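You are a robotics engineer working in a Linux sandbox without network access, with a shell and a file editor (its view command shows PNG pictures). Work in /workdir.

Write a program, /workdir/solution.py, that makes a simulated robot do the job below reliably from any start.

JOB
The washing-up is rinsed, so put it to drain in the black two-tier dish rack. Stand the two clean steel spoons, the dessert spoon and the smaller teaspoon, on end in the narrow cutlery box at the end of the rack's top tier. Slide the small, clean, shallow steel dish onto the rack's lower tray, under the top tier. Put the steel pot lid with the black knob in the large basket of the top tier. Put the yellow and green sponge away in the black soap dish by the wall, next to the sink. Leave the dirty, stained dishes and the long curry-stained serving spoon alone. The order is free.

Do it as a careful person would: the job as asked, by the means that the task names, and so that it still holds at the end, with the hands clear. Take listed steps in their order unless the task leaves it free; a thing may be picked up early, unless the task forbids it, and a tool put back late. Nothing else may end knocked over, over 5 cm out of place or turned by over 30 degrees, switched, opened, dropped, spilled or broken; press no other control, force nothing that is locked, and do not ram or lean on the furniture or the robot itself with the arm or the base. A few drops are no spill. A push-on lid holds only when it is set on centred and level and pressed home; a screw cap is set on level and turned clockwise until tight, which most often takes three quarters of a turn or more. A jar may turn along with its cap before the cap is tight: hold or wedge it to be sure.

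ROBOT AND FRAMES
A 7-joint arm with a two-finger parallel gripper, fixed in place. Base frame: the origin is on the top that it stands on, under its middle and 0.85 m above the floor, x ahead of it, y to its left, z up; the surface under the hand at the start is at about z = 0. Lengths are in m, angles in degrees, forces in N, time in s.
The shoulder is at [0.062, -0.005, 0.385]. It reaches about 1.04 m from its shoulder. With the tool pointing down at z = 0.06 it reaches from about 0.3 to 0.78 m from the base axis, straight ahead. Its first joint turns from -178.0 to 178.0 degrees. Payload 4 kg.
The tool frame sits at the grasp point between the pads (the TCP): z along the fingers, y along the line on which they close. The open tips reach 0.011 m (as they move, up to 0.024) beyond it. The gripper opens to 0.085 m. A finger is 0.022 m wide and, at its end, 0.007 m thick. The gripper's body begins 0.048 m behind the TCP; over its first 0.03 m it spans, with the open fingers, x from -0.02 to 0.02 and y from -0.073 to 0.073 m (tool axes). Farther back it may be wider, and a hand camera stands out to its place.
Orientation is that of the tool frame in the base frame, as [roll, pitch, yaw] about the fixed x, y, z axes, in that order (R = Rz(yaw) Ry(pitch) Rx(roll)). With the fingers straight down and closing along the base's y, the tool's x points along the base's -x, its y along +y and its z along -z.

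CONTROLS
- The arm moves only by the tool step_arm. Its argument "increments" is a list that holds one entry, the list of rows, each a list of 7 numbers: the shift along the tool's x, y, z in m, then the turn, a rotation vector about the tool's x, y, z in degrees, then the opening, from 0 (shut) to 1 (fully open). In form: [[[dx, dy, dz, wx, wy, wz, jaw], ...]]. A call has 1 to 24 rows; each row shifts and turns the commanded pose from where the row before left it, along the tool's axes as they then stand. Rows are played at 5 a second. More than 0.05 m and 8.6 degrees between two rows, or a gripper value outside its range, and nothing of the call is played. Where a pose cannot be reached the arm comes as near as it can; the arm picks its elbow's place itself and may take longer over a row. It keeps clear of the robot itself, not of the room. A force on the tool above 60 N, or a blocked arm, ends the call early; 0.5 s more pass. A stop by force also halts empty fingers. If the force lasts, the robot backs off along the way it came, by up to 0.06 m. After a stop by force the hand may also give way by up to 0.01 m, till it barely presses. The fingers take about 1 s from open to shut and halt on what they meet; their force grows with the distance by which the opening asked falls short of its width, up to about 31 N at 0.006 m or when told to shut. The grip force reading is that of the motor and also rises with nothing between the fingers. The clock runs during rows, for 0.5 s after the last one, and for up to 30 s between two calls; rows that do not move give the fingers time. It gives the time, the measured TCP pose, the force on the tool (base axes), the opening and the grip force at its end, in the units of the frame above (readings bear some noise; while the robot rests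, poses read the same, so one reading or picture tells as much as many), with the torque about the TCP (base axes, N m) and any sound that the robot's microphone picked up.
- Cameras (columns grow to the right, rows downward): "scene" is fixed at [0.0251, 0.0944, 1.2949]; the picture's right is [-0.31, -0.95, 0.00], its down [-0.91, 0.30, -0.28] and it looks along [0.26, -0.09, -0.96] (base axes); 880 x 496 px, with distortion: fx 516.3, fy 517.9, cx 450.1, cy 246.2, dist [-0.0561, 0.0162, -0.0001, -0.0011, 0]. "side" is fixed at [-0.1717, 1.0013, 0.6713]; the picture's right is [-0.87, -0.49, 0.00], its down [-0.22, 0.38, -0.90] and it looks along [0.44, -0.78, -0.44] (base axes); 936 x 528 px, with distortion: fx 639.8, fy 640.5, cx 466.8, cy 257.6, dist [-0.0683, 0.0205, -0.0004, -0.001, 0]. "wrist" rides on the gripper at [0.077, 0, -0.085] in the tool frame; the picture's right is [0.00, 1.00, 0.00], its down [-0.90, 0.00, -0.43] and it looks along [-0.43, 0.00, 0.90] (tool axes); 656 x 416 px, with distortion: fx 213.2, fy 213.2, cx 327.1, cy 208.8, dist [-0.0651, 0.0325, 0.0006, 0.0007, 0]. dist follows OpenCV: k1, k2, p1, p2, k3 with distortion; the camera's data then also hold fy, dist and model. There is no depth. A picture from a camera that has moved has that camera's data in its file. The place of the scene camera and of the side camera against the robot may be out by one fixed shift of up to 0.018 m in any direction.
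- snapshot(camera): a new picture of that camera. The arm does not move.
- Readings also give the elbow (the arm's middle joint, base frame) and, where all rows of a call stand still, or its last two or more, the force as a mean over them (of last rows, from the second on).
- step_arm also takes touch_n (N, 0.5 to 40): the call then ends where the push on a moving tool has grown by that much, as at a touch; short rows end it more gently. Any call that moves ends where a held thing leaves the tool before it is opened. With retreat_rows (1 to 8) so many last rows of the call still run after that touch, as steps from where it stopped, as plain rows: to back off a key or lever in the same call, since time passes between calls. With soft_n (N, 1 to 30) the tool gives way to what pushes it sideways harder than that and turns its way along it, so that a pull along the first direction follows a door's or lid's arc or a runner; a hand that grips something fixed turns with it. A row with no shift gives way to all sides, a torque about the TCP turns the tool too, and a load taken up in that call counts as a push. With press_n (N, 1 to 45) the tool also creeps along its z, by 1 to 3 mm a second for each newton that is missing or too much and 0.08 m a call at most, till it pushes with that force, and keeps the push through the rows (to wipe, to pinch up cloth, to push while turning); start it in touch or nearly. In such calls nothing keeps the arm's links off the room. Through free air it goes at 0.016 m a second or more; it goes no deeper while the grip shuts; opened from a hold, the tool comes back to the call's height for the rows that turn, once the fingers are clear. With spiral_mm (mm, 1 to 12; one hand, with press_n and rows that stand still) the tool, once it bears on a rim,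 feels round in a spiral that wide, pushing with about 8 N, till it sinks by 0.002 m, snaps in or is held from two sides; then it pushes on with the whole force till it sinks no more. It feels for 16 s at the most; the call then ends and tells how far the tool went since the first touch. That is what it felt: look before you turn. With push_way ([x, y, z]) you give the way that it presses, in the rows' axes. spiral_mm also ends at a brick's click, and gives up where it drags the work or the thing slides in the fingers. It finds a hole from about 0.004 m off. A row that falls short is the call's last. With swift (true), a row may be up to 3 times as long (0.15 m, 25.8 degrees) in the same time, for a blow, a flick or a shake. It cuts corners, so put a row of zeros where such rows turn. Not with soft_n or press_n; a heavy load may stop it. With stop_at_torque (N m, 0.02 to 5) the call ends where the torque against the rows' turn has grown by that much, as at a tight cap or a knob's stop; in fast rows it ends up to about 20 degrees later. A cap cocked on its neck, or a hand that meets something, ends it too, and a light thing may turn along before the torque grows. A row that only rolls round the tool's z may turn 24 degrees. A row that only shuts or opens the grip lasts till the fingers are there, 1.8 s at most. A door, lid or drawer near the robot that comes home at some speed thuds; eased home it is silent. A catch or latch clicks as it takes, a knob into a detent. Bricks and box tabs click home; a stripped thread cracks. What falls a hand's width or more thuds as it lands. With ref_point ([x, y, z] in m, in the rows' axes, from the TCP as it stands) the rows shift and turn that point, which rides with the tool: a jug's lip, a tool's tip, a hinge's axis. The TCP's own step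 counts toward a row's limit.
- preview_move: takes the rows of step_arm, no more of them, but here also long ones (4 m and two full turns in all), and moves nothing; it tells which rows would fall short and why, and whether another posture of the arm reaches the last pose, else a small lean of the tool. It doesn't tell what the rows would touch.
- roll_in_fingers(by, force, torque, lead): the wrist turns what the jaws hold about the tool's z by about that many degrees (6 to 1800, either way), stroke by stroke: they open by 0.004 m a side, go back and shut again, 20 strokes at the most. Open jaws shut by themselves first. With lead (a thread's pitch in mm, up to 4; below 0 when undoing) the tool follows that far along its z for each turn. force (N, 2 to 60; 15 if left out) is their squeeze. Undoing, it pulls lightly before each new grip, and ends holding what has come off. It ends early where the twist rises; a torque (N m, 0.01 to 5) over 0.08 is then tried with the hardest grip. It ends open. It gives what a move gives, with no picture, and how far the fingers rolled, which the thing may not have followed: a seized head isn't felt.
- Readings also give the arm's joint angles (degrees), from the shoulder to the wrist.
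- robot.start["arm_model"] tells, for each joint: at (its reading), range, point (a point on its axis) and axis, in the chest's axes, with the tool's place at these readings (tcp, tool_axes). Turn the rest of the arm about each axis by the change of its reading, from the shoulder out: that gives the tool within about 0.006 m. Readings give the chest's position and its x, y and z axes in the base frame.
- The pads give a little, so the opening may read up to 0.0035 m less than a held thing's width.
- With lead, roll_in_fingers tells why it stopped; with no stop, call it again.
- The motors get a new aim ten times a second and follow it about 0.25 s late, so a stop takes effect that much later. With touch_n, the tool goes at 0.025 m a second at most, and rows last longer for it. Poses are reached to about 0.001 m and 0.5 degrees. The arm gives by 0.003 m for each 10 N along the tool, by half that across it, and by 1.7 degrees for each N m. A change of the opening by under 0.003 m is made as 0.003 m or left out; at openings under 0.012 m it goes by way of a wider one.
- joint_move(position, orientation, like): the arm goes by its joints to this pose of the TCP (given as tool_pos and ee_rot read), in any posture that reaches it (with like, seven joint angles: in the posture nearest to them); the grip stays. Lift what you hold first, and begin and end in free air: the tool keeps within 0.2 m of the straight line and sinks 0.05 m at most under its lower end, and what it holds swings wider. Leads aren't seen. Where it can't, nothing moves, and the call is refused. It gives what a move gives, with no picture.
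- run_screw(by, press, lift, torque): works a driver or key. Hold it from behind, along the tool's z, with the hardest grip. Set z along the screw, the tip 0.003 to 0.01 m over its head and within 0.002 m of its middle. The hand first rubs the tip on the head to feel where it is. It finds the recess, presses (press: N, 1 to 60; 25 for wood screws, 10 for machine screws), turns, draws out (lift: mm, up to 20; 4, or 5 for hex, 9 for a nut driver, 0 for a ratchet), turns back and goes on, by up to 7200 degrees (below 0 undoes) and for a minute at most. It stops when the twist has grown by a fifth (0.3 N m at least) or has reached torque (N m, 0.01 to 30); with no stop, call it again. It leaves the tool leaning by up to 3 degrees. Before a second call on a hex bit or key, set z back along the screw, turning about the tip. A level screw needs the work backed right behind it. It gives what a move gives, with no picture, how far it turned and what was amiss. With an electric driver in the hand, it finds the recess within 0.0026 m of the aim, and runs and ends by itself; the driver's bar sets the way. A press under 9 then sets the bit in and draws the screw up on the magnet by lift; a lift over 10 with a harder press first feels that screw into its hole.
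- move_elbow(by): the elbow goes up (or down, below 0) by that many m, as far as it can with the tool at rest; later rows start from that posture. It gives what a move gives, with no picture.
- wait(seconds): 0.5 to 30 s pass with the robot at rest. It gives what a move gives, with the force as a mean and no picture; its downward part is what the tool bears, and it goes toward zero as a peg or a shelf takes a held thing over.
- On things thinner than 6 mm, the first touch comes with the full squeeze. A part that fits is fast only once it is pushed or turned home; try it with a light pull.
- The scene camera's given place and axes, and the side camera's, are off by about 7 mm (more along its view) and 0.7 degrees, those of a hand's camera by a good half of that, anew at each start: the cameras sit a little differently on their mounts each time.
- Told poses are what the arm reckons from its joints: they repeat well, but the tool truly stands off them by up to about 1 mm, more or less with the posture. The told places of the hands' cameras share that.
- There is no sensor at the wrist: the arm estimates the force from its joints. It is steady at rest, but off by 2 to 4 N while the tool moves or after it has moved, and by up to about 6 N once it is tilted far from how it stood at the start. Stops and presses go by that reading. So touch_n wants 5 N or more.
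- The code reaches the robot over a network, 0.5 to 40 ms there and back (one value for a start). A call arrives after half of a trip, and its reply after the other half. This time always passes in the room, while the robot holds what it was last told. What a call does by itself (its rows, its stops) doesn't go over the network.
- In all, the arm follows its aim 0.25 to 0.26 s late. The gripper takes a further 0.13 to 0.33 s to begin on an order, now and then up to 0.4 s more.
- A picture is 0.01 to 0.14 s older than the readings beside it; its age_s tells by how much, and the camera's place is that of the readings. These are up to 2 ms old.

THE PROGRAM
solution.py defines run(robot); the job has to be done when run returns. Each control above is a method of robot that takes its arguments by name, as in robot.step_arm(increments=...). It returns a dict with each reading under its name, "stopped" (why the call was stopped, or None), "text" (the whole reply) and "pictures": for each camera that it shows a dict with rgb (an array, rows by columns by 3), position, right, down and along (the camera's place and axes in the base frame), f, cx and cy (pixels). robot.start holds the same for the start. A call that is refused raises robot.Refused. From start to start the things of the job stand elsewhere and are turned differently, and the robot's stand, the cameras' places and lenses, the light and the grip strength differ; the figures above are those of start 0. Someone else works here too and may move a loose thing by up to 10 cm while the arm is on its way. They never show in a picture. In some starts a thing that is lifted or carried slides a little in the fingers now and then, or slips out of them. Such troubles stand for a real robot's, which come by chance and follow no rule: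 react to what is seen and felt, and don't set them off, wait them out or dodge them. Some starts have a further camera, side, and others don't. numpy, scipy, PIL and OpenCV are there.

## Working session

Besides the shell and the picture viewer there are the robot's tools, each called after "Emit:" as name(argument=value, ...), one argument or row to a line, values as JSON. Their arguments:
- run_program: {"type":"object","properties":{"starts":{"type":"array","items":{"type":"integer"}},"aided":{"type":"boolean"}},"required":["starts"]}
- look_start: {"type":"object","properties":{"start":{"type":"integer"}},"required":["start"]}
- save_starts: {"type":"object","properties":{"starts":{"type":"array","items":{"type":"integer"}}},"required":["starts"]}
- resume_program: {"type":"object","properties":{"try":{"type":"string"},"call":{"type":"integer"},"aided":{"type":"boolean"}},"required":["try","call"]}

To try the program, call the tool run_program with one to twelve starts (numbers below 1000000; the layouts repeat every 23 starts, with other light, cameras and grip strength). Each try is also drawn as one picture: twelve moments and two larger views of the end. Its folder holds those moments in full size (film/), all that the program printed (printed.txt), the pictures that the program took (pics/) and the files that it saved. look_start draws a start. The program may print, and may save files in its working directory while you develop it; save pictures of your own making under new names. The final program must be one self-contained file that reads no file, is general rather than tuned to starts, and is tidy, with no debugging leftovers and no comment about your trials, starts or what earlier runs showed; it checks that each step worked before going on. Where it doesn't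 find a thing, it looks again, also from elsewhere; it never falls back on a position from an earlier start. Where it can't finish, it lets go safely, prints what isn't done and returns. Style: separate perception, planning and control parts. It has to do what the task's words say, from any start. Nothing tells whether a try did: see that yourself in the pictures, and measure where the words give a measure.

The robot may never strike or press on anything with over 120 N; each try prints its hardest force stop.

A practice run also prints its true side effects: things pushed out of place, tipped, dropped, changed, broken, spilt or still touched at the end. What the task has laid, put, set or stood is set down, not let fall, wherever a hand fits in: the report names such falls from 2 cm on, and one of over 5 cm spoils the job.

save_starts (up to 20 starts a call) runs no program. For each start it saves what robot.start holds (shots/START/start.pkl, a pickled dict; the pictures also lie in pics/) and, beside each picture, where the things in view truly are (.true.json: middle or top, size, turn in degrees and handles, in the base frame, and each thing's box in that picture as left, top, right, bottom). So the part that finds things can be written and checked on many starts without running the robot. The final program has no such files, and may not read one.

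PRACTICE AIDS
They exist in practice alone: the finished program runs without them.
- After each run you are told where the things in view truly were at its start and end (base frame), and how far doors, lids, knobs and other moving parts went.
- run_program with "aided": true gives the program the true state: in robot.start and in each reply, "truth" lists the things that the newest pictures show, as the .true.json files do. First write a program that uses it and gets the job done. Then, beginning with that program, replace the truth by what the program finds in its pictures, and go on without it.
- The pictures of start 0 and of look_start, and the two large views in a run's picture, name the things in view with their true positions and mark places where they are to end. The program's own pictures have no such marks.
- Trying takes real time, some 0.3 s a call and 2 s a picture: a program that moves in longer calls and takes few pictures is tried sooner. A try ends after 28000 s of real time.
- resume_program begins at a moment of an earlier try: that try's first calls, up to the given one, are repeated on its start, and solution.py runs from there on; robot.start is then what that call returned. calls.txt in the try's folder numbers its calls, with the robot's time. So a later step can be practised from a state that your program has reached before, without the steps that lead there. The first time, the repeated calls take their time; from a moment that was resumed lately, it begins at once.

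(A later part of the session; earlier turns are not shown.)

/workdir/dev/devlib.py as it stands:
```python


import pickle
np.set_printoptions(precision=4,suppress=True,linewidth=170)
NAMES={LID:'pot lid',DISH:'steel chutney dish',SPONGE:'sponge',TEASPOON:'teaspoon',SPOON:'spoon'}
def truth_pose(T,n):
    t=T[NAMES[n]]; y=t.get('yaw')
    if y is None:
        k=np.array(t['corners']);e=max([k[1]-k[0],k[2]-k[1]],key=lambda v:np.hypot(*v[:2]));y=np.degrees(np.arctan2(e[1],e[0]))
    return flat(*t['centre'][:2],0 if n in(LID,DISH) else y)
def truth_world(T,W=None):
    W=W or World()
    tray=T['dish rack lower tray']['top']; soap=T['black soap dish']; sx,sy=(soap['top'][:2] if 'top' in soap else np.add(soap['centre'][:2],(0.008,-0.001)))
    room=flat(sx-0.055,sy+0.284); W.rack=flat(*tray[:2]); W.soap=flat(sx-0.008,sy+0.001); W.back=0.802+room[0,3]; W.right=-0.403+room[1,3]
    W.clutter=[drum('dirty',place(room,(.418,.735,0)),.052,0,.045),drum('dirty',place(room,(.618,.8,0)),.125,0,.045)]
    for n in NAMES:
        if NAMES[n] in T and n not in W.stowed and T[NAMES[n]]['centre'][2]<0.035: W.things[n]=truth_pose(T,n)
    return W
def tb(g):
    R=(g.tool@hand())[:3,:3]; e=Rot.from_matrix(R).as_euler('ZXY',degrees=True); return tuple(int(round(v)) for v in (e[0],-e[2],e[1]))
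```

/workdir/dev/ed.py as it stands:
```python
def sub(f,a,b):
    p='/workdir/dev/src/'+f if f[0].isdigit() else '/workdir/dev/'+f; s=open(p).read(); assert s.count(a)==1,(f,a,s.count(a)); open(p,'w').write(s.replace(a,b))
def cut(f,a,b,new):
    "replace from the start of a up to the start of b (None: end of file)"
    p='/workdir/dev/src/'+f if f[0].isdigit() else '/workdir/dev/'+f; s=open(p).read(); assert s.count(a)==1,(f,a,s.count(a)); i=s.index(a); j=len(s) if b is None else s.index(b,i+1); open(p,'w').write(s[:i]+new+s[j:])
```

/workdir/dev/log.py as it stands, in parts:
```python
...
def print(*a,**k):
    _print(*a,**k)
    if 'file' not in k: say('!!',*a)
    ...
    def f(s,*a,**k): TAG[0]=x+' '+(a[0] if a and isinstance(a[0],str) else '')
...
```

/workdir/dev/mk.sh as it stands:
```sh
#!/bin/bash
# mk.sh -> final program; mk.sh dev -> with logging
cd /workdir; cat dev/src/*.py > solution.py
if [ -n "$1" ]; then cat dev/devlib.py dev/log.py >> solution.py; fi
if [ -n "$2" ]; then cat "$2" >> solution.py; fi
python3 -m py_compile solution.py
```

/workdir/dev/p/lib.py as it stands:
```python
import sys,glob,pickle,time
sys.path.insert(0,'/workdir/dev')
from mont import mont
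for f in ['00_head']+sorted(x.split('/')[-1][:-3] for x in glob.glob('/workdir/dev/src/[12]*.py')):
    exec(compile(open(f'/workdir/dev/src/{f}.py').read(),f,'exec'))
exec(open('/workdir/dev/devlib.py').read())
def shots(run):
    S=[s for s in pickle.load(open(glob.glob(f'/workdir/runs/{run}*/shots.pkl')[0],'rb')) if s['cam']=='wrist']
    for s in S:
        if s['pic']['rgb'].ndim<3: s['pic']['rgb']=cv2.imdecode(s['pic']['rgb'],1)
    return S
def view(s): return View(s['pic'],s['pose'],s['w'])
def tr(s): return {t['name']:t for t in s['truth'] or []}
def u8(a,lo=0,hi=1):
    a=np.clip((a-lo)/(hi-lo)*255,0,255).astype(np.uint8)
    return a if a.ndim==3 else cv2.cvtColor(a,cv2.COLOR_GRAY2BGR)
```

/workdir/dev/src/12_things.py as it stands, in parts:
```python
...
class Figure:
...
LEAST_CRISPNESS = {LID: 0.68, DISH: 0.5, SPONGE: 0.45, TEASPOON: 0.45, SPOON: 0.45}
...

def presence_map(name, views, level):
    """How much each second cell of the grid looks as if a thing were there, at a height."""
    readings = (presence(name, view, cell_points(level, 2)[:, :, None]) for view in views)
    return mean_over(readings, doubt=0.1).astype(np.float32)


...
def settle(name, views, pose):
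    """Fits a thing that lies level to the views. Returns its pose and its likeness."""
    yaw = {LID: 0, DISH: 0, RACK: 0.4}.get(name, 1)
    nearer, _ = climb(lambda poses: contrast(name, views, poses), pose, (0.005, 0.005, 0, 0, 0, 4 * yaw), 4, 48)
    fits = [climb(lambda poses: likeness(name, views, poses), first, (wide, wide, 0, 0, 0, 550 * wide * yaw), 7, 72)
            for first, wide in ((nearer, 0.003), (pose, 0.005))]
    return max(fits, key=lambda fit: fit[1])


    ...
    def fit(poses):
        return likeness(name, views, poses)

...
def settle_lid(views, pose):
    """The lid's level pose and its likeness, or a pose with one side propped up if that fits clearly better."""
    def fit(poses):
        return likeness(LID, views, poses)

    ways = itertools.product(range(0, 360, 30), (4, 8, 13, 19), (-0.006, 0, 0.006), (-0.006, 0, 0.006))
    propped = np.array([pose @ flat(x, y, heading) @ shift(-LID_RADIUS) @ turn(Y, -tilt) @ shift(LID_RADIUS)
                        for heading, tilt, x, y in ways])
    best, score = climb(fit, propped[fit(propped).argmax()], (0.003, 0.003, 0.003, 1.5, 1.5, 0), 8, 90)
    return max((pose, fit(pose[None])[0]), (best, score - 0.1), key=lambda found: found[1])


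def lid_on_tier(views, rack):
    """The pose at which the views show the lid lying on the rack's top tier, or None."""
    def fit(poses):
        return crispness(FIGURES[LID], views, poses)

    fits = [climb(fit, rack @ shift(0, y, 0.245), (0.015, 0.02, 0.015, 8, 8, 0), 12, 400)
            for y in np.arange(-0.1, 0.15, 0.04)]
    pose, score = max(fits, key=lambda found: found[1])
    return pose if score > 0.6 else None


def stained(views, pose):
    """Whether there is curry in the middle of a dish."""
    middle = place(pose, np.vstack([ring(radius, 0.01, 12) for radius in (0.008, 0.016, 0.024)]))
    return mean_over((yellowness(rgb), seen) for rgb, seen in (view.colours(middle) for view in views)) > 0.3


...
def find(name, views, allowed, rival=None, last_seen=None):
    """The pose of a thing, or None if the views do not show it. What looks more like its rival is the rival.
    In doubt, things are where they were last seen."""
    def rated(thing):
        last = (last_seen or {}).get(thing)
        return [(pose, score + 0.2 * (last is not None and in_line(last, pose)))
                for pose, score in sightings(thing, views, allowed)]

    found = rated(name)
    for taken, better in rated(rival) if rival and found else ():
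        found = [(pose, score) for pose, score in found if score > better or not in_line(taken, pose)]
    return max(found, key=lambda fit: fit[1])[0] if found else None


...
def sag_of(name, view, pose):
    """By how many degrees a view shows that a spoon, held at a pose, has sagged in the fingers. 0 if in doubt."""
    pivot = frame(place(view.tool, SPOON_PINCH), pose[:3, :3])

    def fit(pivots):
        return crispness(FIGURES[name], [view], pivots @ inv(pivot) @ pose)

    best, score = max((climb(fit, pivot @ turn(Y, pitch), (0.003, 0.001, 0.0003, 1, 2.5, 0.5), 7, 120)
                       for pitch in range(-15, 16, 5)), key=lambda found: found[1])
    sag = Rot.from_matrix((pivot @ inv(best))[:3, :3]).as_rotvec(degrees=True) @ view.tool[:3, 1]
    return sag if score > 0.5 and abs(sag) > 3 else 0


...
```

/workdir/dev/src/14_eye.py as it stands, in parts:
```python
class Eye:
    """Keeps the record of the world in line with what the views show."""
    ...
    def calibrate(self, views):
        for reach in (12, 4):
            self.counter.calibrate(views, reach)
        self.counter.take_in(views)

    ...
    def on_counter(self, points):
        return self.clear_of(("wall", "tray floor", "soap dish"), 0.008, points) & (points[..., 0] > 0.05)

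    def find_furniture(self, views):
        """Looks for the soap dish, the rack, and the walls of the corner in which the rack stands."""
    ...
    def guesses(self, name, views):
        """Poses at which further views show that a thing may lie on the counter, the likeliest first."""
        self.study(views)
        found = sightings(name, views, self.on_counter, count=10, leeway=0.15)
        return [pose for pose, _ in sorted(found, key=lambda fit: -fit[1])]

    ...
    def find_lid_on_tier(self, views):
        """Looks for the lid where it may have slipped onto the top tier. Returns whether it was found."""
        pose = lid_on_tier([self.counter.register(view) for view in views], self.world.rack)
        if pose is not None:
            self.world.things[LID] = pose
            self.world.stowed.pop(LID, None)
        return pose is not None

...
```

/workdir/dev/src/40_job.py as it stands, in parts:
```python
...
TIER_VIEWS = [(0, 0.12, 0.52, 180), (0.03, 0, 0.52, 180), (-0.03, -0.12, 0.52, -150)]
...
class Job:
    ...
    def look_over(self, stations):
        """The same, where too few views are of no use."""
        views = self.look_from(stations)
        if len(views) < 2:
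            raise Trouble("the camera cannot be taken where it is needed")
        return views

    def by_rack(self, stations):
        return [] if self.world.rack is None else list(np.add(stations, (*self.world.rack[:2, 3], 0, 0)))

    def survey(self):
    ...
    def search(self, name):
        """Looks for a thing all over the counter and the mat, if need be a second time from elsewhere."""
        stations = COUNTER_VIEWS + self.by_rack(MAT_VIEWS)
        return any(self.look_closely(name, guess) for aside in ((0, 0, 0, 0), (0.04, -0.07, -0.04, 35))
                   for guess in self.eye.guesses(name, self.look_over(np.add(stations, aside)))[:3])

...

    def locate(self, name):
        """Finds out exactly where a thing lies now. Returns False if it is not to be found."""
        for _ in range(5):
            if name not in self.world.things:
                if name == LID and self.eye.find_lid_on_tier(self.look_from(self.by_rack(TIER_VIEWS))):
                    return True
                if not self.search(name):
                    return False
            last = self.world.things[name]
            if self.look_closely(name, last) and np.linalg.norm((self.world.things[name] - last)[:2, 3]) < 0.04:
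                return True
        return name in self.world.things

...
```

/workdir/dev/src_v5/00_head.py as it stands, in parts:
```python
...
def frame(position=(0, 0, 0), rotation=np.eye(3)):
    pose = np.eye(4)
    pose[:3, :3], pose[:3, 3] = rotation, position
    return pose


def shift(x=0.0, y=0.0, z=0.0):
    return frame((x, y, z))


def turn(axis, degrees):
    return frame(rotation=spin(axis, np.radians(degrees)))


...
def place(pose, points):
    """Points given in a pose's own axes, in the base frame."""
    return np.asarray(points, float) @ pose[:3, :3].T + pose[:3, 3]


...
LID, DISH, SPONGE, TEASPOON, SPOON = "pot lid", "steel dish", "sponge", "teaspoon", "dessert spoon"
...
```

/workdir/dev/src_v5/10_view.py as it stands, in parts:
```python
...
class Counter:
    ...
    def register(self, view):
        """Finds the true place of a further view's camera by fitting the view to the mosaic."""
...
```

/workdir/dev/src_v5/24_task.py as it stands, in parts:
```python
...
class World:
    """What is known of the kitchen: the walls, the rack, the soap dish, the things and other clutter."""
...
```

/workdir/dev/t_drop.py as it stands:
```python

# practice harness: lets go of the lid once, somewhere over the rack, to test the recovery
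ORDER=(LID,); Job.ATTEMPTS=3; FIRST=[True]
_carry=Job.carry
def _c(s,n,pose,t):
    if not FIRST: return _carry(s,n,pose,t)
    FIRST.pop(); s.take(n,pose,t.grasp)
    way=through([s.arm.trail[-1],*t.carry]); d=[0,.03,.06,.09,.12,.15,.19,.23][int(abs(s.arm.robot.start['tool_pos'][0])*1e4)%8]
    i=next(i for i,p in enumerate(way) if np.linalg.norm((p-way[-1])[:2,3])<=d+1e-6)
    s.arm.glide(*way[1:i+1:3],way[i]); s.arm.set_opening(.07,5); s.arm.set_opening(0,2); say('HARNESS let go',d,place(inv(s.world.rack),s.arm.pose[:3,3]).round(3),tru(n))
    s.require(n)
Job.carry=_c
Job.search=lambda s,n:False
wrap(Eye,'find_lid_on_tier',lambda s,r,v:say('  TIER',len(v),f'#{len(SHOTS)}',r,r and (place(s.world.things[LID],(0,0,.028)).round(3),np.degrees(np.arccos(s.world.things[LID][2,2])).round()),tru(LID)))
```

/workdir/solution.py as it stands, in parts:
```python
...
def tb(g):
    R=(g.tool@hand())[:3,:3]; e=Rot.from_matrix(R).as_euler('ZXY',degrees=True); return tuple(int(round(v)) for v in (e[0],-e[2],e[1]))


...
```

```bash
cd /workdir; for r in 140 141 142 143 144 145 146 147 148 149; do echo == $r; awk '/HARNESS/{f=1} f' runs/052_start$r/log.txt | grep -v "posture off\|end cpu\|^\[[0-9]*\] \['" | grep "HARNESS\|TIER\|PLAN\|lies_at\|lifted\|find pot\|release" | cut -c1-200; done
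```

```text
== 140
[99] HARNESS let go 0.23 [-0.095  0.157  0.375] true [0.482, 0.019, 0.3] yaw 60.0 tilt 0
[113]   find pot lid 2 #19 NOT FOUND lik [] true [0.482, 0.019, 0.3] yaw 60.0 tilt 0
[130]   TIER 3 #22 False False true [0.482, 0.019, 0.3] yaw 60.0 tilt 0
[142]   TIER 3 #25 True (array([0.484, 0.02 , 0.302]), np.float64(3.0)) true [0.482, 0.019, 0.3] yaw 60.0 tilt 0
[142] PLAN pot lid final (0,) head -120 -> -120 berth [ 0.    -0.048] 17 p [ 5. 17.  0. 87.  3. 76. 54.] cpu 22
[150]   lies_at pot lid #25 True 0.91 true [0.482, 0.019, 0.3] yaw 60.0 tilt 0
[153]   lies_at pot lid #26 True 0.76 true [0.482, 0.019, 0.3] yaw 60.0 tilt 0
[157]   lifted pot lid w 0.0379 true [0.482, 0.019, 0.371] yaw 60.0 tilt 0 inhand [-1  0 30] nominal [ 0  0 57]
[166]   release at [ 0.5786 -0.1864  0.2832] F [1.9, -0.1, -2.0] w 0.0379
[172]   lies_at pot lid #27 True 1.04 true [0.577, -0.188, 0.25] yaw 60.0 tilt 0
== 141
[103] HARNESS let go 0.19 [-0.084  0.122  0.375] true [0.513, -0.016, 0.3] yaw -25.0 tilt 1
[117]   find pot lid 2 #19 NOT FOUND lik [] true [0.513, -0.016, 0.3] yaw -25.0 tilt 1
[133]   TIER 3 #22 True (array([ 0.513, -0.014,  0.3  ]), np.float64(1.0)) true [0.513, -0.016, 0.3] yaw -25.0 tilt 1
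[133] PLAN pot lid final (0,) head -120 -> -120 berth [ 0.    -0.048] 18 p [-2. 21.  0. 82. -1. 78. 63.] cpu 21
[140]   lies_at pot lid #22 True 0.98 true [0.513, -0.016, 0.3] yaw -25.0 tilt 1
[144]   lies_at pot lid #23 True 0.84 true [0.513, -0.016, 0.3] yaw -25.0 tilt 1
[147]   lifted pot lid w 0.0389 true [0.512, -0.016, 0.37] yaw -25.0 tilt 1 inhand [-2  0 30] nominal [ 0  0 57]
[157]   release at [ 0.5962 -0.1849  0.2809] F [-0.5, 0.0, -2.1] w 0.0389
[162]   lies_at pot lid #24 True 1.06 true [0.596, -0.186, 0.25] yaw -25.0 tilt 0
== 142
[102] HARNESS let go 0.23 [-0.102  0.157  0.373] true [0.483, 0.02, 0.3] yaw -93.0 tilt 0
[117]   find pot lid 2 #19 NOT FOUND lik [] true [0.483, 0.02, 0.3] yaw -93.0 tilt 0
[132]   TIER 3 #22 False False true [0.483, 0.02, 0.3] yaw -93.0 tilt 0
[143]   TIER 3 #25 True (array([0.482, 0.028, 0.289]), np.float64(5.0)) true [0.483, 0.02, 0.3] yaw -93.0 tilt 0
[143] PLAN pot lid final (0,) head -120 -> -120 berth [-0.    -0.048] 18 p [ 3. 20.  0. 85. -0. 79. 57.] cpu 22
[151]   lies_at pot lid #25 False 0.62 true [0.483, 0.02, 0.3] yaw -93.0 tilt 0
[170]   find pot lid 2 #28 NOT FOUND lik [] true [0.483, 0.02, 0.3] yaw -93.0 tilt 0
[186]   TIER 3 #31 False False true [0.483, 0.02, 0.3] yaw -93.0 tilt 0
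== 143
[116] HARNESS let go 0.19 [-0.087  0.12   0.374] true [0.508, -0.018, 0.3] yaw -86.0 tilt 1
[134]   find pot lid 2 #22 NOT FOUND lik [] true [0.508, -0.018, 0.3] yaw -86.0 tilt 1
[149]   TIER 3 #25 True (array([ 0.51 , -0.018,  0.302]), np.float64(1.0)) true [0.508, -0.018, 0.3] yaw -86.0 tilt 1
[149] PLAN pot lid final (0,) head -120 -> -120 berth [-0.    -0.048] 18 p [-3. 21.  0. 82. -0. 78. 63.] cpu 22
[156]   lies_at pot lid #25 True 1.0 true [0.508, -0.018, 0.3] yaw -86.0 tilt 1
[160]   lies_at pot lid #26 True 0.93 true [0.508, -0.018, 0.3] yaw -86.0 tilt 1
[164]   lifted pot lid w 0.0388 true [0.509, -0.019, 0.37] yaw -86.0 tilt 1 inhand [-1  0 31] nominal [ 0  0 57]
[172]   release at [ 0.5934 -0.1863  0.282 ] F [-1.2, 0.1, -1.2] w 0.0388
[178]   lies_at pot lid #27 True 1.01 true [0.593, -0.187, 0.25] yaw -86.0 tilt 0
== 144
[103] HARNESS let go 0.06 [-0.027  0.004  0.375] true [0.573, -0.183, 0.25] yaw 82.0 tilt 0
[114]   TIER 3 #20 True (array([ 0.574, -0.182,  0.252]), np.float64(1.0)) true [0.573, -0.183, 0.25] yaw 82.0 tilt 0
[114] PLAN pot lid final (0,) head -120 -> -120 berth [ 0.    -0.048] 19 p [-19.  34.   0.  69.   0.  76.  80.] cpu 18
[121]   lies_at pot lid #20 True 0.99 true [0.573, -0.183, 0.25] yaw 82.0 tilt 0
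[124]   lies_at pot lid #21 True 1.0 true [0.573, -0.183, 0.25] yaw 82.0 tilt 0
[128]   lifted pot lid w 0.0384 true [0.573, -0.183, 0.32] yaw 82.0 tilt 0 inhand [-2 -1 32] nominal [ 0  0 57]
[137]   release at [ 0.5834 -0.2371  0.2823] F [0.5, 0.2, -1.8] w 0.0384
[142]   lies_at pot lid #22 True 1.06 true [0.583, -0.238, 0.25] yaw 82.0 tilt 0
== 145
[103] HARNESS let go 0.12 [-0.051  0.058  0.374] true [0.547, -0.1, 0.29] yaw 58.0 tilt 26
[133]   TIER 3 #21 True (array([ 0.549, -0.1  ,  0.291]), np.float64(26.0)) true [0.547, -0.1, 0.29] yaw 58.0 tilt 26
[133] PLAN pot lid final (0,) head -122 -> -120 berth [ 0.    -0.048] 11 p [-23.  47.  -9.  44.  -8. 111.  75.] cpu 19
[140]   lies_at pot lid #21 True 0.95 true [0.547, -0.1, 0.29] yaw 58.0 tilt 26
[144]   lies_at pot lid #22 True 0.9 true [0.547, -0.1, 0.29] yaw 58.0 tilt 26
[147]   lifted pot lid w 0.0381 true [0.548, -0.101, 0.36] yaw 58.0 tilt 26 inhand [-1  0 29] nominal [ 0  0 57]
[156]   release at [ 0.5806 -0.1862  0.2805] F [-0.1, 0.4, -1.8] w 0.0381
[162]   lies_at pot lid #23 True 1.04 true [0.58, -0.187, 0.25] yaw 60.0 tilt 0
== 146
[104] HARNESS let go 0.12 [-0.056  0.058  0.373] true [0.554, -0.151, 0.294] yaw 177.0 tilt 33
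[137]   TIER 3 #21 True (array([ 0.553, -0.148,  0.283]), np.float64(28.0)) true [0.554, -0.151, 0.294] yaw 177.0 tilt 33
[137] PLAN pot lid final (-15,) head 178 -> -180 berth [-0.    -0.048] 17 p [-27.  41.   0.  55. -16.  97.  24.] cpu 20
[145]   lies_at pot lid #21 True 0.72 true [0.554, -0.151, 0.294] yaw 177.0 tilt 33
[148]   lies_at pot lid #22 False 0.63 true [0.554, -0.151, 0.294] yaw 177.0 tilt 33
[180]   TIER 3 #27 True (array([ 0.55 , -0.147,  0.282]), np.float64(26.0)) true [0.554, -0.151, 0.294] yaw 177.0 tilt 33
[180] PLAN pot lid final (-15,) head -155 -> -150 berth [-0.    -0.048] 16 p [-30.  43.   0.  55. -21. 100.  56.] cpu 25
[192]   lifted pot lid w 0.0413 true [0.552, -0.15, 0.361] yaw 176.0 tilt 30 inhand [-3 -1 19] nominal [-13   0  55]
[202]   release at [ 0.5987 -0.2379  0.271 ] F [0.1, 0.2, 0.2] w 0.0408
[208]   lies_at pot lid #27 True 0.99 true [0.601, -0.236, 0.25] yaw 170.0 tilt 0
== 147
[102] HARNESS let go 0.23 [-0.097  0.159  0.372] true [0.48, -0.029, 0.3] yaw -170.0 tilt 0
[118]   find pot lid 2 #19 NOT FOUND lik [] true [0.48, -0.029, 0.3] yaw -170.0 tilt 0
[134]   TIER 3 #22 True (array([ 0.478, -0.024,  0.291]), np.float64(6.0)) true [0.48, -0.029, 0.3] yaw -170.0 tilt 0
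[134] PLAN pot lid final (0,) head -120 -> -120 berth [ 0.    -0.048] 19 p [ 1. 18.  0. 88.  5. 76. 58.] cpu 19
[141]   lies_at pot lid #22 False 0.67 true [0.48, -0.029, 0.3] yaw -170.0 tilt 0
[160]   find pot lid 2 #25 NOT FOUND lik [] true [0.48, -0.029, 0.3] yaw -170.0 tilt 0
[180]   TIER 3 #28 False False true [0.48, -0.029, 0.3] yaw -170.0 tilt 0
[191]   TIER 3 #31 False False true [0.48, -0.029, 0.3] yaw -170.0 tilt 0
== 148
[105] HARNESS let go 0 [ 0.001 -0.048  0.373] true [0.596, -0.187, 0.25] yaw 164.0 tilt 0
[116]   TIER 3 #20 True (array([ 0.595, -0.185,  0.254]), np.float64(0.0)) true [0.596, -0.187, 0.25] yaw 164.0 tilt 0
[116] PLAN pot lid final (0,) head -120 -> -120 berth [-0.    -0.048] 19 p [-19.  38.   0.  63.   0.  80.  79.] cpu 19
[122]   lies_at pot lid #20 True 1.03 true [0.596, -0.187, 0.25] yaw 164.0 tilt 0
[126]   lies_at pot lid #21 True 1.03 true [0.596, -0.187, 0.25] yaw 164.0 tilt 0
[130]   lifted pot lid w 0.0381 true [0.594, -0.186, 0.32] yaw 164.0 tilt 0 inhand [-1  0 33] nominal [ 0  0 57]
[138]   release at [ 0.5956 -0.1873  0.2833] F [-0.3, -1.4, -1.8] w 0.0381
[143]   lies_at pot lid #22 True 1.03 true [0.595, -0.188, 0.25] yaw 164.0 tilt 0
== 149
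[111] HARNESS let go 0.12 [-0.052  0.058  0.374] true [0.497, -0.152, 0.29] yaw -178.0 tilt 26
[147]   TIER 3 #21 True (array([ 0.498, -0.152,  0.293]), np.float64(26.0)) true [0.497, -0.152, 0.29] yaw -178.0 tilt 26
[147] PLAN pot lid final (0,) head -122 -> -120 berth [ 0.    -0.048] 12 p [-30.  43.  -9.  52.  -5. 109.  81.] cpu 20
[154]   lies_at pot lid #21 True 1.02 true [0.497, -0.152, 0.29] yaw -178.0 tilt 26
[157]   lies_at pot lid #22 True 0.96 true [0.497, -0.152, 0.29] yaw -178.0 tilt 26
[160]   lifted pot lid w 0.0389 true [0.496, -0.152, 0.361] yaw -178.0 tilt 25 inhand [-2  0 32] nominal [ 0  0 57]
[169]   release at [ 0.5317 -0.2359  0.2827] F [0.3, 0.0, -2.2] w 0.0389
[174]   lies_at pot lid #23 True 1.03 true [0.531, -0.237, 0.25] yaw 179.0 tilt 0
```

```bash
cd /workdir/dev; cat > /tmp/e.py <<'EOF'
exec(open('ed.py').read())
cut('12_things.py','''    fits = [climb(fit, rack @ shift(0, y, 0.245)''','''def stained(''','''    starts = itertools.product((-0.12, -0.06, 0), np.arange(-0.1, 0.22, 0.05))
    fits = [climb(fit, rack @ shift(x, y, 0.26), (0.018, 0.018, 0.015, 8, 8, 0), 9, 300) for x, y in starts]
    for count in (6, 3, 1):
        fits = [max((climb(fit, pose, (0.005, 0.005, 0.008, 5, 5, 0), 10, 300), (pose, score)), key=likeness_of)
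                for pose, score in sorted(fits, key=likeness_of)[-count:]]
    (pose, score), = fits
    return pose if score > LEAST_CRISPNESS[LID] else None


''')
EOF
python3 /tmp/e.py; cat > p/tier.py <<'EOF'
exec(open('/workdir/dev/p/lib.py').read())
likeness_of=lambda f:f[1]
_c=climb; L=[]
def climb(*a,**k):
    r=_c(*a,**k); L.append(r); return r
for run in sys.argv[1:]:
    SS=shots(run); W=World(); E=Eye(W); V=[view(s) for s in SS[:12]]; E.calibrate(V); E.find_furniture(V)
    L.clear(); p=lid_on_tier(V[:2],W.rack); print(run,'empty',round(max(x[1] for x in L),2))
    for a in [int(l.split('#')[1].split()[0]) for l in open(f'/workdir/runs/{run}/log.txt') if 'TIER' in l]:
        V=[E.counter.register(view(s)) for s in SS[a-3:a]]
        for s in SS[a-3:a]: T=tr(s).get('pot lid') or T
        L.clear(); t=time.process_time(); p=lid_on_tier(V,W.rack); b,sb=max(L,key=likeness_of)
        print(f'   #{a}',p is not None,round(sb,2),'tilt',round(np.degrees(np.arccos(b[2,2]))),T['tilt'],'err',np.round((place(b,(0,0,.028))-T['centre'])*1000),f'{time.process_time()-t:.1f}s',flush=True)
EOF
export OMP_NUM_THREADS=1 OPENBLAS_NUM_THREADS=1; (python3 p/tier.py 052_start14{0,1,2,3,4} > /tmp/a.txt &  python3 p/tier.py 052_start14{5,6,7,8,9} > /tmp/b.txt; wait); cat /tmp/a.txt /tmp/b.txt
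```

```text
052_start140 empty 0.34
   #22 True 1.0 tilt 1 0 err [ 2. -1.  4.] 4.6s
   #25 True 1.0 tilt 1 0 err [ 2. -1.  4.] 4.7s
052_start141 empty 0.29
   #22 True 1.0 tilt 1 1 err [0. 2. 2.] 4.6s
052_start142 empty 0.26
   #22 True 1.05 tilt 2 0 err [ 1. -1.  2.] 4.7s
   #25 True 1.03 tilt 2 0 err [ 1. -1.  2.] 4.8s
   #31 True 1.04 tilt 1 0 err [ 1. -1.  2.] 4.8s
052_start143 empty 0.3
   #25 True 0.97 tilt 1 1 err [ 1. -0.  3.] 5.0s
052_start144 empty 0.27
   #20 True 0.98 tilt 1 0 err [1. 0. 2.] 4.9s
052_start145 empty 0.26
   #21 True 0.94 tilt 26 26 err [1. 1. 2.] 4.8s
052_start146 empty 0.33
   #21 True 0.97 tilt 33 33 err [ 2. -0. -0.] 4.9s
   #27 True 0.98 tilt 33 33 err [ 2. -1. -0.] 4.6s
052_start147 empty 0.25
   #22 True 1.02 tilt 1 0 err [ 2. -1.  2.] 4.6s
   #28 True 1.02 tilt 1 0 err [ 2. -1.  2.] 4.8s
   #31 True 1.03 tilt 1 0 err [ 2. -1.  2.] 5.0s
052_start148 empty 0.31
   #20 True 1.02 tilt 1 0 err [-1.  2.  3.] 4.7s
052_start149 empty 0.51
   #21 True 0.93 tilt 26 26 err [-0.  1.  3.] 4.8s
```

```bash
cd /workdir/dev; cat > /tmp/e.py <<'EOF'
exec(open('ed.py').read())
cut('12_things.py','''    for count in (6, 3, 1):''','''    return pose if score > LEAST_CRISPNESS[LID]''','''    for count in (6, 3, 1):
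        fits = best_first(fits)[:count]
        fits += [climb(fit, pose, (0.005, 0.005, 0.008, 5, 5, 0), 10, 300) for pose, _ in fits]
    pose, score = best_first(fits)[0]
''')
sub('12_things.py','''def presence_map(''','''def best_first(fits):
    return sorted(fits, key=lambda fit: -fit[1])


def presence_map(''')
sub('12_things.py','''    return max(fits, key=lambda fit: fit[1])
''','''    return best_first(fits)[0]
''')
sub('12_things.py','''max((pose, fit(pose[None])[0]), (best, score - 0.1), key=lambda found: found[1])''','''best_first([(pose, fit(pose[None])[0]), (best, score - 0.1)])[0]''')
sub('12_things.py','''max(found, key=lambda fit: fit[1])[0] if''','''best_first(found)[0][0] if''')
sub('12_things.py','''    best, score = max((climb(fit, pivot @ turn(Y, pitch), (0.003, 0.001, 0.0003, 1, 2.5, 0.5), 7, 120)
                       for pitch in range(-15, 16, 5)), key=lambda found: found[1])
''','''    best, score = best_first(climb(fit, pivot @ turn(Y, pitch), (0.003, 0.001, 0.0003, 1, 2.5, 0.5), 7, 120)
                             for pitch in range(-15, 16, 5))[0]
''')
sub('14_eye.py','''sorted(found, key=lambda fit: -fit[1])]''','''best_first(found)]''')
cut('40_job.py','''            if name not in self.world.things:
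                if name == LID''','''            last = self.world.things[name]
            if self.look_closely''','''            if name == LID and self.look_on_tier():
                return True
            if name not in self.world.things and not self.search(name):
                return False
''')
sub('40_job.py','''    def locate(self, name):''','''    def look_on_tier(self):
        """Looks for the lid on the top tier, unless it was last seen on the counter. Returns whether it was found."""
        last = self.world.things.get(LID)
        if last is not None and self.eye.on_counter(last[:3, 3]):
            return False
        return self.eye.find_lid_on_tier(self.look_over(self.by_rack(TIER_VIEWS)))

    def locate(self, name):''')
sub('40_job.py','''    def by_rack(self, stations):
''','''    def by_rack(self, stations):
        """Stations that are counted from the rack's middle, in the base frame."""
''')
EOF
python3 /tmp/e.py; sed -i 's/\[0,.03,.06,.09,.12,.15,.19,.23\]/[0.03,.28,.06,.09,.12,.15,.19,.23]/; /^Job.search=/d' t_drop.py; ./mk.sh dev dev/t_drop.py; grep -n "fit\[1\]\|found\[1\]" src/*; sed -n '/def look_on_tier/,/def confirm/p' src/40_job.py; export OMP_NUM_THREADS=1 OPENBLAS_NUM_THREADS=1; (python3 p/tier.py 052_start14{2,6} > /tmp/a.txt &  python3 p/tier.py 052_start14{7,9} > /tmp/b.txt; wait); cat /tmp/a.txt /tmp/b.txt
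```

```text
src/12_things.py:110:    return sorted(fits, key=lambda fit: -fit[1])
    def look_on_tier(self):
        """Looks for the lid on the top tier, unless it was last seen on the counter. Returns whether it was found."""
        last = self.world.things.get(LID)
        if last is not None and self.eye.on_counter(last[:3, 3]):
            return False
        return self.eye.find_lid_on_tier(self.look_over(self.by_rack(TIER_VIEWS)))

    def locate(self, name):
        """Finds out exactly where a thing lies now. Returns False if it is not to be found."""
        for _ in range(5):
            if name == LID and self.look_on_tier():
                return True
            if name not in self.world.things and not self.search(name):
                return False
            last = self.world.things[name]
            if self.look_closely(name, last) and np.linalg.norm((self.world.things[name] - last)[:2, 3]) < 0.04:
                return True
        return name in self.world.things

    def confirm(self, name, pose):
052_start142 empty 0.26
   #22 True 1.05 tilt 2 0 err [ 1. -1.  2.] 4.6s
   #25 True 1.03 tilt 2 0 err [ 1. -1.  2.] 4.8s
   #31 True 1.04 tilt 1 0 err [ 1. -1.  2.] 4.6s
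052_start146 empty 0.33
   #21 True 0.97 tilt 33 33 err [ 2. -0. -0.] 4.8s
   #27 True 0.98 tilt 33 33 err [ 2. -1. -0.] 4.9s
052_start147 empty 0.25
   #22 True 1.02 tilt 1 0 err [ 2. -1.  2.] 4.6s
   #28 True 1.02 tilt 1 0 err [ 2. -1.  2.] 4.7s
   #31 True 1.03 tilt 1 0 err [ 2. -1.  2.] 4.7s
052_start149 empty 0.51
   #21 True 0.93 tilt 26 26 err [-0.  1.  3.] 5.0s
```

Emit:
run_program(
  starts=[142,146,147,150,151,152],
  aided=true,
)

```text
start 142: the program ran to its end; ended at 158 s after 68 calls; force stops 0; side effects: none; picture: runs/053_start142/film.png
truly, at the start (base frame, m): spoon middle [0.522, 0.418, 0.009], turned -165.0 degrees; dish rack cutlery box top [0.586, 0.039, 0.179], turned 180.0 degrees; teaspoon middle [0.488, 0.561, 0.007], turned 111.0 degrees; steel chutney dish middle [0.214, 0.362, 0.015], turned -94.0 degrees; dish rack lower tray top [0.586, -0.138, 0.033], turned 180.0 degrees; pot lid middle [0.649, 0.245, 0.028], turned -94.0 degrees; dish rack top basket top [0.586, -0.186, 0.179], turned 180.0 degrees; sponge middle [0.644, 0.574, 0.016]; black soap dish top [0.055, -0.284, 0.004], turned 180.0 degrees; dish rack middle [0.586, -0.138, 0.138], turned 180.0 degrees
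truly, at the end (base frame, m): spoon middle [0.522, 0.418, 0.009], turned -165.0 degrees; dish rack cutlery box top [0.586, 0.039, 0.179], turned 180.0 degrees; teaspoon middle [0.488, 0.561, 0.007], turned 111.0 degrees; steel chutney dish middle [0.214, 0.362, 0.015], turned -94.0 degrees; dish rack lower tray top [0.586, -0.138, 0.033], turned 180.0 degrees; pot lid middle [0.587, -0.187, 0.25], turned -93.0 degrees; dish rack top basket top [0.586, -0.186, 0.179], turned 180.0 degrees; sponge middle [0.644, 0.574, 0.016]; black soap dish top [0.055, -0.284, 0.004], turned 180.0 degrees
truly, parts that move: sink wall socket switch turns from -7 (shut) to 7 (open) degrees: -7 at the start, -7 to -7 on the way, -7 at the end; left tap handle turns from 0 (shut) to 90 (open) degrees: 0 at the start, 0 to 0 on the way, 0 at the end
Trouble with the pot lid: the fingers missed or lost it.
Everything is put away.

start 146: the program ran to its end; ended at 198 s after 78 calls; force stops 0; side effects: none; picture: runs/053_start146/film.png
truly, at the start (base frame, m): spoon middle [0.396, 0.264, 0.009], turned 102.0 degrees; dish rack cutlery box top [0.599, -0.011, 0.179], turned 180.0 degrees; teaspoon middle [0.479, 0.539, 0.007], turned 96.0 degrees; steel chutney dish middle [0.266, 0.463, 0.015], turned -171.0 degrees; dish rack lower tray top [0.599, -0.188, 0.033], turned 180.0 degrees; pot lid middle [0.636, 0.344, 0.028], turned 171.0 degrees; dish rack top basket top [0.599, -0.236, 0.179], turned 180.0 degrees; sponge middle [0.401, 0.505, 0.016]; black soap dish top [0.055, -0.334, 0.004], turned 180.0 degrees; canister middle [0.65, 0.38, 0.773], turned -97.0 degrees
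truly, at the end (base frame, m): spoon middle [0.396, 0.264, 0.009], turned 102.0 degrees; dish rack cutlery box top [0.599, -0.011, 0.179], turned 180.0 degrees; teaspoon middle [0.479, 0.539, 0.007], turned 96.0 degrees; steel chutney dish middle [0.266, 0.463, 0.015], turned -171.0 degrees; dish rack lower tray top [0.599, -0.188, 0.033], turned 180.0 degrees; pot lid middle [0.6, -0.236, 0.25], turned 171.0 degrees; dish rack top basket top [0.599, -0.236, 0.179], turned 180.0 degrees; sponge middle [0.401, 0.505, 0.016]; black soap dish top [0.055, -0.334, 0.004], turned 180.0 degrees
truly, parts that move: sink wall socket switch turns from -7 (shut) to 7 (open) degrees: -7 at the start, -7 to -7 on the way, -7 at the end; left tap handle turns from 0 (shut) to 90 (open) degrees: 0 at the start, 0 to 0 on the way, 0 at the end
Trouble with the pot lid: the fingers missed or lost it.
Everything is put away.

start 147: the program ran to its end; ended at 155 s after 68 calls; force stops 0; side effects: none; picture: runs/053_start147/film.png
truly, at the start (base frame, m): spoon middle [0.349, 0.276, 0.009], turned 158.0 degrees; dish rack cutlery box top [0.577, -0.011, 0.179], turned 180.0 degrees; teaspoon middle [0.449, 0.54, 0.007], turned 78.0 degrees; steel chutney dish middle [0.243, 0.464, 0.015], turned -75.0 degrees; dish rack lower tray top [0.577, -0.188, 0.033], turned 180.0 degrees; pot lid middle [0.659, 0.297, 0.028], turned -169.0 degrees; dish rack top basket top [0.577, -0.236, 0.179], turned 180.0 degrees; sponge middle [0.618, 0.573, 0.016]; black soap dish top [0.055, -0.334, 0.004], turned 180.0 degrees; sink wall socket switch middle [0.276, -0.44, 0.31], turned to -7.0 degrees (shut -7.0, open 7.0); dish rack middle [0.577, -0.188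, 0.138], turned 180.0 degrees; hand grater middle [0.11, -0.442, 0.47], turned 180.0 degrees
truly, at the end (base frame, m): spoon middle [0.349, 0.276, 0.009], turned 158.0 degrees; dish rack cutlery box top [0.577, -0.011, 0.179], turned 180.0 degrees; teaspoon middle [0.449, 0.54, 0.007], turned 78.0 degrees; steel chutney dish middle [0.243, 0.464, 0.015], turned -75.0 degrees; dish rack lower tray top [0.577, -0.188, 0.033], turned 180.0 degrees; pot lid middle [0.578, -0.236, 0.25], turned -170.0 degrees; dish rack top basket top [0.577, -0.236, 0.179], turned 180.0 degrees; sponge middle [0.618, 0.573, 0.016]; black soap dish top [0.055, -0.334, 0.004], turned 180.0 degrees
truly, parts that move: sink wall socket switch turns from -7 (shut) to 7 (open) degrees: -7 at the start, -7 to -7 on the way, -7 at the end; left tap handle turns from 0 (shut) to 90 (open) degrees: 0 at the start, 0 to 0 on the way, 0 at the end; tap spout turns from 0 (shut) to -75 (open) degrees: 0 at the start, 0 to 0 on the way, 0 at the end
Trouble with the pot lid: the fingers missed or lost it.
Everything is put away.

start 150: the program ran to its end; ended at 156 s after 69 calls; force stops 0; side effects: none; picture: runs/053_start150/film.png
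truly, at the start (base frame, m): spoon middle [0.225, 0.236, 0.009], turned -100.0 degrees; dish rack cutlery box top [0.579, -0.011, 0.179], turned 180.0 degrees; teaspoon middle [0.448, 0.47, 0.007], turned -131.0 degrees; steel chutney dish middle [0.285, 0.485, 0.015], turned -32.0 degrees; dish rack lower tray top [0.579, -0.188, 0.033], turned 180.0 degrees; pot lid middle [0.599, 0.242, 0.028], turned -149.0 degrees; dish rack top basket top [0.579, -0.236, 0.179], turned 180.0 degrees; sponge middle [0.67, 0.57, 0.016]; black soap dish top [0.055, -0.334, 0.004], turned 180.0 degrees
truly, at the end (base frame, m): spoon middle [0.225, 0.236, 0.009], turned -100.0 degrees; dish rack cutlery box top [0.579, -0.011, 0.179], turned 180.0 degrees; teaspoon middle [0.448, 0.47, 0.007], turned -131.0 degrees; steel chutney dish middle [0.285, 0.485, 0.015], turned -32.0 degrees; dish rack lower tray top [0.579, -0.188, 0.033], turned 180.0 degrees; pot lid middle [0.578, -0.238, 0.25], turned -146.0 degrees; dish rack top basket top [0.579, -0.236, 0.179], turned 180.0 degrees; sponge middle [0.67, 0.57, 0.016]; black soap dish top [0.055, -0.334, 0.004], turned 180.0 degrees
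truly, parts that move: sink wall socket switch turns from -7 (shut) to 7 (open) degrees: -7 at the start, -7 to -7 on the way, -7 at the end; left tap handle turns from 0 (shut) to 90 (open) degrees: 0 at the start, 0 to 0 on the way, 0 at the end
Trouble with the pot lid: the fingers missed or lost it.
Everything is put away.

start 151: the program ran to its end; ended at 157 s after 68 calls; force stops 0; side effects: none; picture: runs/053_start151/film.png
truly, at the start (base frame, m): spoon middle [0.424, 0.286, 0.009], turned 100.0 degrees; dish rack cutlery box top [0.597, -0.011, 0.179], turned 180.0 degrees; teaspoon middle [0.489, 0.595, 0.007], turned -179.0 degrees; steel chutney dish middle [0.231, 0.495, 0.015], turned 18.0 degrees; dish rack lower tray top [0.597, -0.188, 0.033], turned 180.0 degrees; pot lid middle [0.675, 0.301, 0.028], turned 101.0 degrees; dish rack top basket top [0.597, -0.236, 0.179], turned 180.0 degrees; sponge middle [0.701, 0.568, 0.016]; black soap dish top [0.055, -0.334, 0.004], turned 180.0 degrees; dish rack middle [0.597, -0.188, 0.138], turned 180.0 degrees; sink wall socket switch middle [0.276, -0.44, 0.31], turned to -7.0 degrees (shut -7.0, open 7.0); drying mat middle [0.543, -0.183, 0.002], turned 180.0 degrees
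truly, at the end (base frame, m): spoon middle [0.424, 0.286, 0.009], turned 100.0 degrees; dish rack cutlery box top [0.597, -0.011, 0.179], turned 180.0 degrees; teaspoon middle [0.489, 0.595, 0.007], turned -179.0 degrees; steel chutney dish middle [0.231, 0.495, 0.015], turned 18.0 degrees; dish rack lower tray top [0.597, -0.188, 0.033], turned 180.0 degrees; pot lid middle [0.596, -0.236, 0.25], turned 97.0 degrees; dish rack top basket top [0.597, -0.236, 0.179], turned 180.0 degrees; sponge middle [0.701, 0.568, 0.016]; black soap dish top [0.055, -0.334, 0.004], turned 180.0 degrees
truly, parts that move: sink wall socket switch turns from -7 (shut) to 7 (open) degrees: -7 at the start, -7 to -7 on the way, -7 at the end; left tap handle turns from 0 (shut) to 90 (open) degrees: 0 at the start, 0 to 0 on the way, 0 at the end
Trouble with the pot lid: the fingers missed or lost it.
Everything is put away.

start 152: the program ran to its end; ended at 155 s after 69 calls; force stops 0; side effects: none; picture: runs/053_start152/film.png
truly, at the start (base frame, m): spoon middle [0.434, 0.286, 0.009], turned -81.0 degrees; dish rack cutlery box top [0.603, -0.011, 0.179], turned 180.0 degrees; teaspoon middle [0.504, 0.449, 0.007], turned 172.0 degrees; steel chutney dish middle [0.323, 0.453, 0.015], turned -110.0 degrees; dish rack lower tray top [0.603, -0.188, 0.033], turned 180.0 degrees; pot lid middle [0.631, 0.237, 0.028], turned 77.0 degrees; dish rack top basket top [0.603, -0.236, 0.179], turned 180.0 degrees; sponge middle [0.748, 0.526, 0.016]; black soap dish top [0.055, -0.334, 0.004], turned 180.0 degrees; dish rack middle [0.603, -0.188, 0.138], turned 180.0 degrees; sink wall socket switch middle [0.276, -0.44, 0.31], turned to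 -7.0 degrees (shut -7.0, open 7.0); drying mat middle [0.549, -0.183, 0.002], turned 180.0 degrees
truly, at the end (base frame, m): spoon middle [0.434, 0.286, 0.009], turned -81.0 degrees; dish rack cutlery box top [0.603, -0.011, 0.179], turned 180.0 degrees; teaspoon middle [0.504, 0.449, 0.007], turned 172.0 degrees; steel chutney dish middle [0.323, 0.453, 0.015], turned -110.0 degrees; dish rack lower tray top [0.603, -0.188, 0.033], turned 180.0 degrees; pot lid middle [0.603, -0.235, 0.25], turned 76.0 degrees; dish rack top basket top [0.603, -0.236, 0.179], turned 180.0 degrees; sponge middle [0.748, 0.526, 0.016]; black soap dish top [0.055, -0.334, 0.004], turned 180.0 degrees
truly, parts that move: sink wall socket switch turns from -7 (shut) to 7 (open) degrees: -7 at the start, -7 to -7 on the way, -7 at the end; left tap handle turns from 0 (shut) to 90 (open) degrees: 0 at the start, 0 to 0 on the way, 0 at the end
Trouble with the pot lid: the fingers missed or lost it.
Everything is put away.
```

```bash
cd /workdir; dev/mk.sh; awk 'length>120' solution.py | wc -l; python3 - <<'EOF'
import ast,re,builtins,symtable
s=open('/workdir/solution.py').read(); t=ast.parse(s)
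names=[n.name for n in ast.walk(t) if isinstance(n,(ast.FunctionDef,ast.ClassDef))]+[x.id for n in t.body if isinstance(n,ast.Assign) for x in ast.walk(n.targets[0]) if isinstance(x,ast.Name)]
print('unused:',[n for n in names if len(re.findall(r'\b'+n+r'\b',s))<2])
print('suspicious:',re.findall(r'.*\b(?:open\(|pickle|truth|HARNESS|say\(|start \d|debug|TODO).*',s))
g={}; exec(s,g)
def walk(tb):
    for y in tb.get_symbols():
        if y.is_global() and y.is_referenced() and y.get_name() not in g and not hasattr(builtins,y.get_name()): print('undefined',y.get_name())
    for c in tb.get_children(): walk(c)
walk(symtable.symtable(s,'s','exec'))
EOF
wc -l solution.py; tail -3 solution.py; rm -rf dev/src_v6; cp -r dev/src dev/src_v6; cp solution.py dev/solution_v6.py; rm -rf runs/04[5-9]_*/pics runs/05*_*/pics
```

```text
0
unused: []
suspicious: []
undefined name
undefined length
1978 solution.py

def run(robot):
    Job(robot).run()
```

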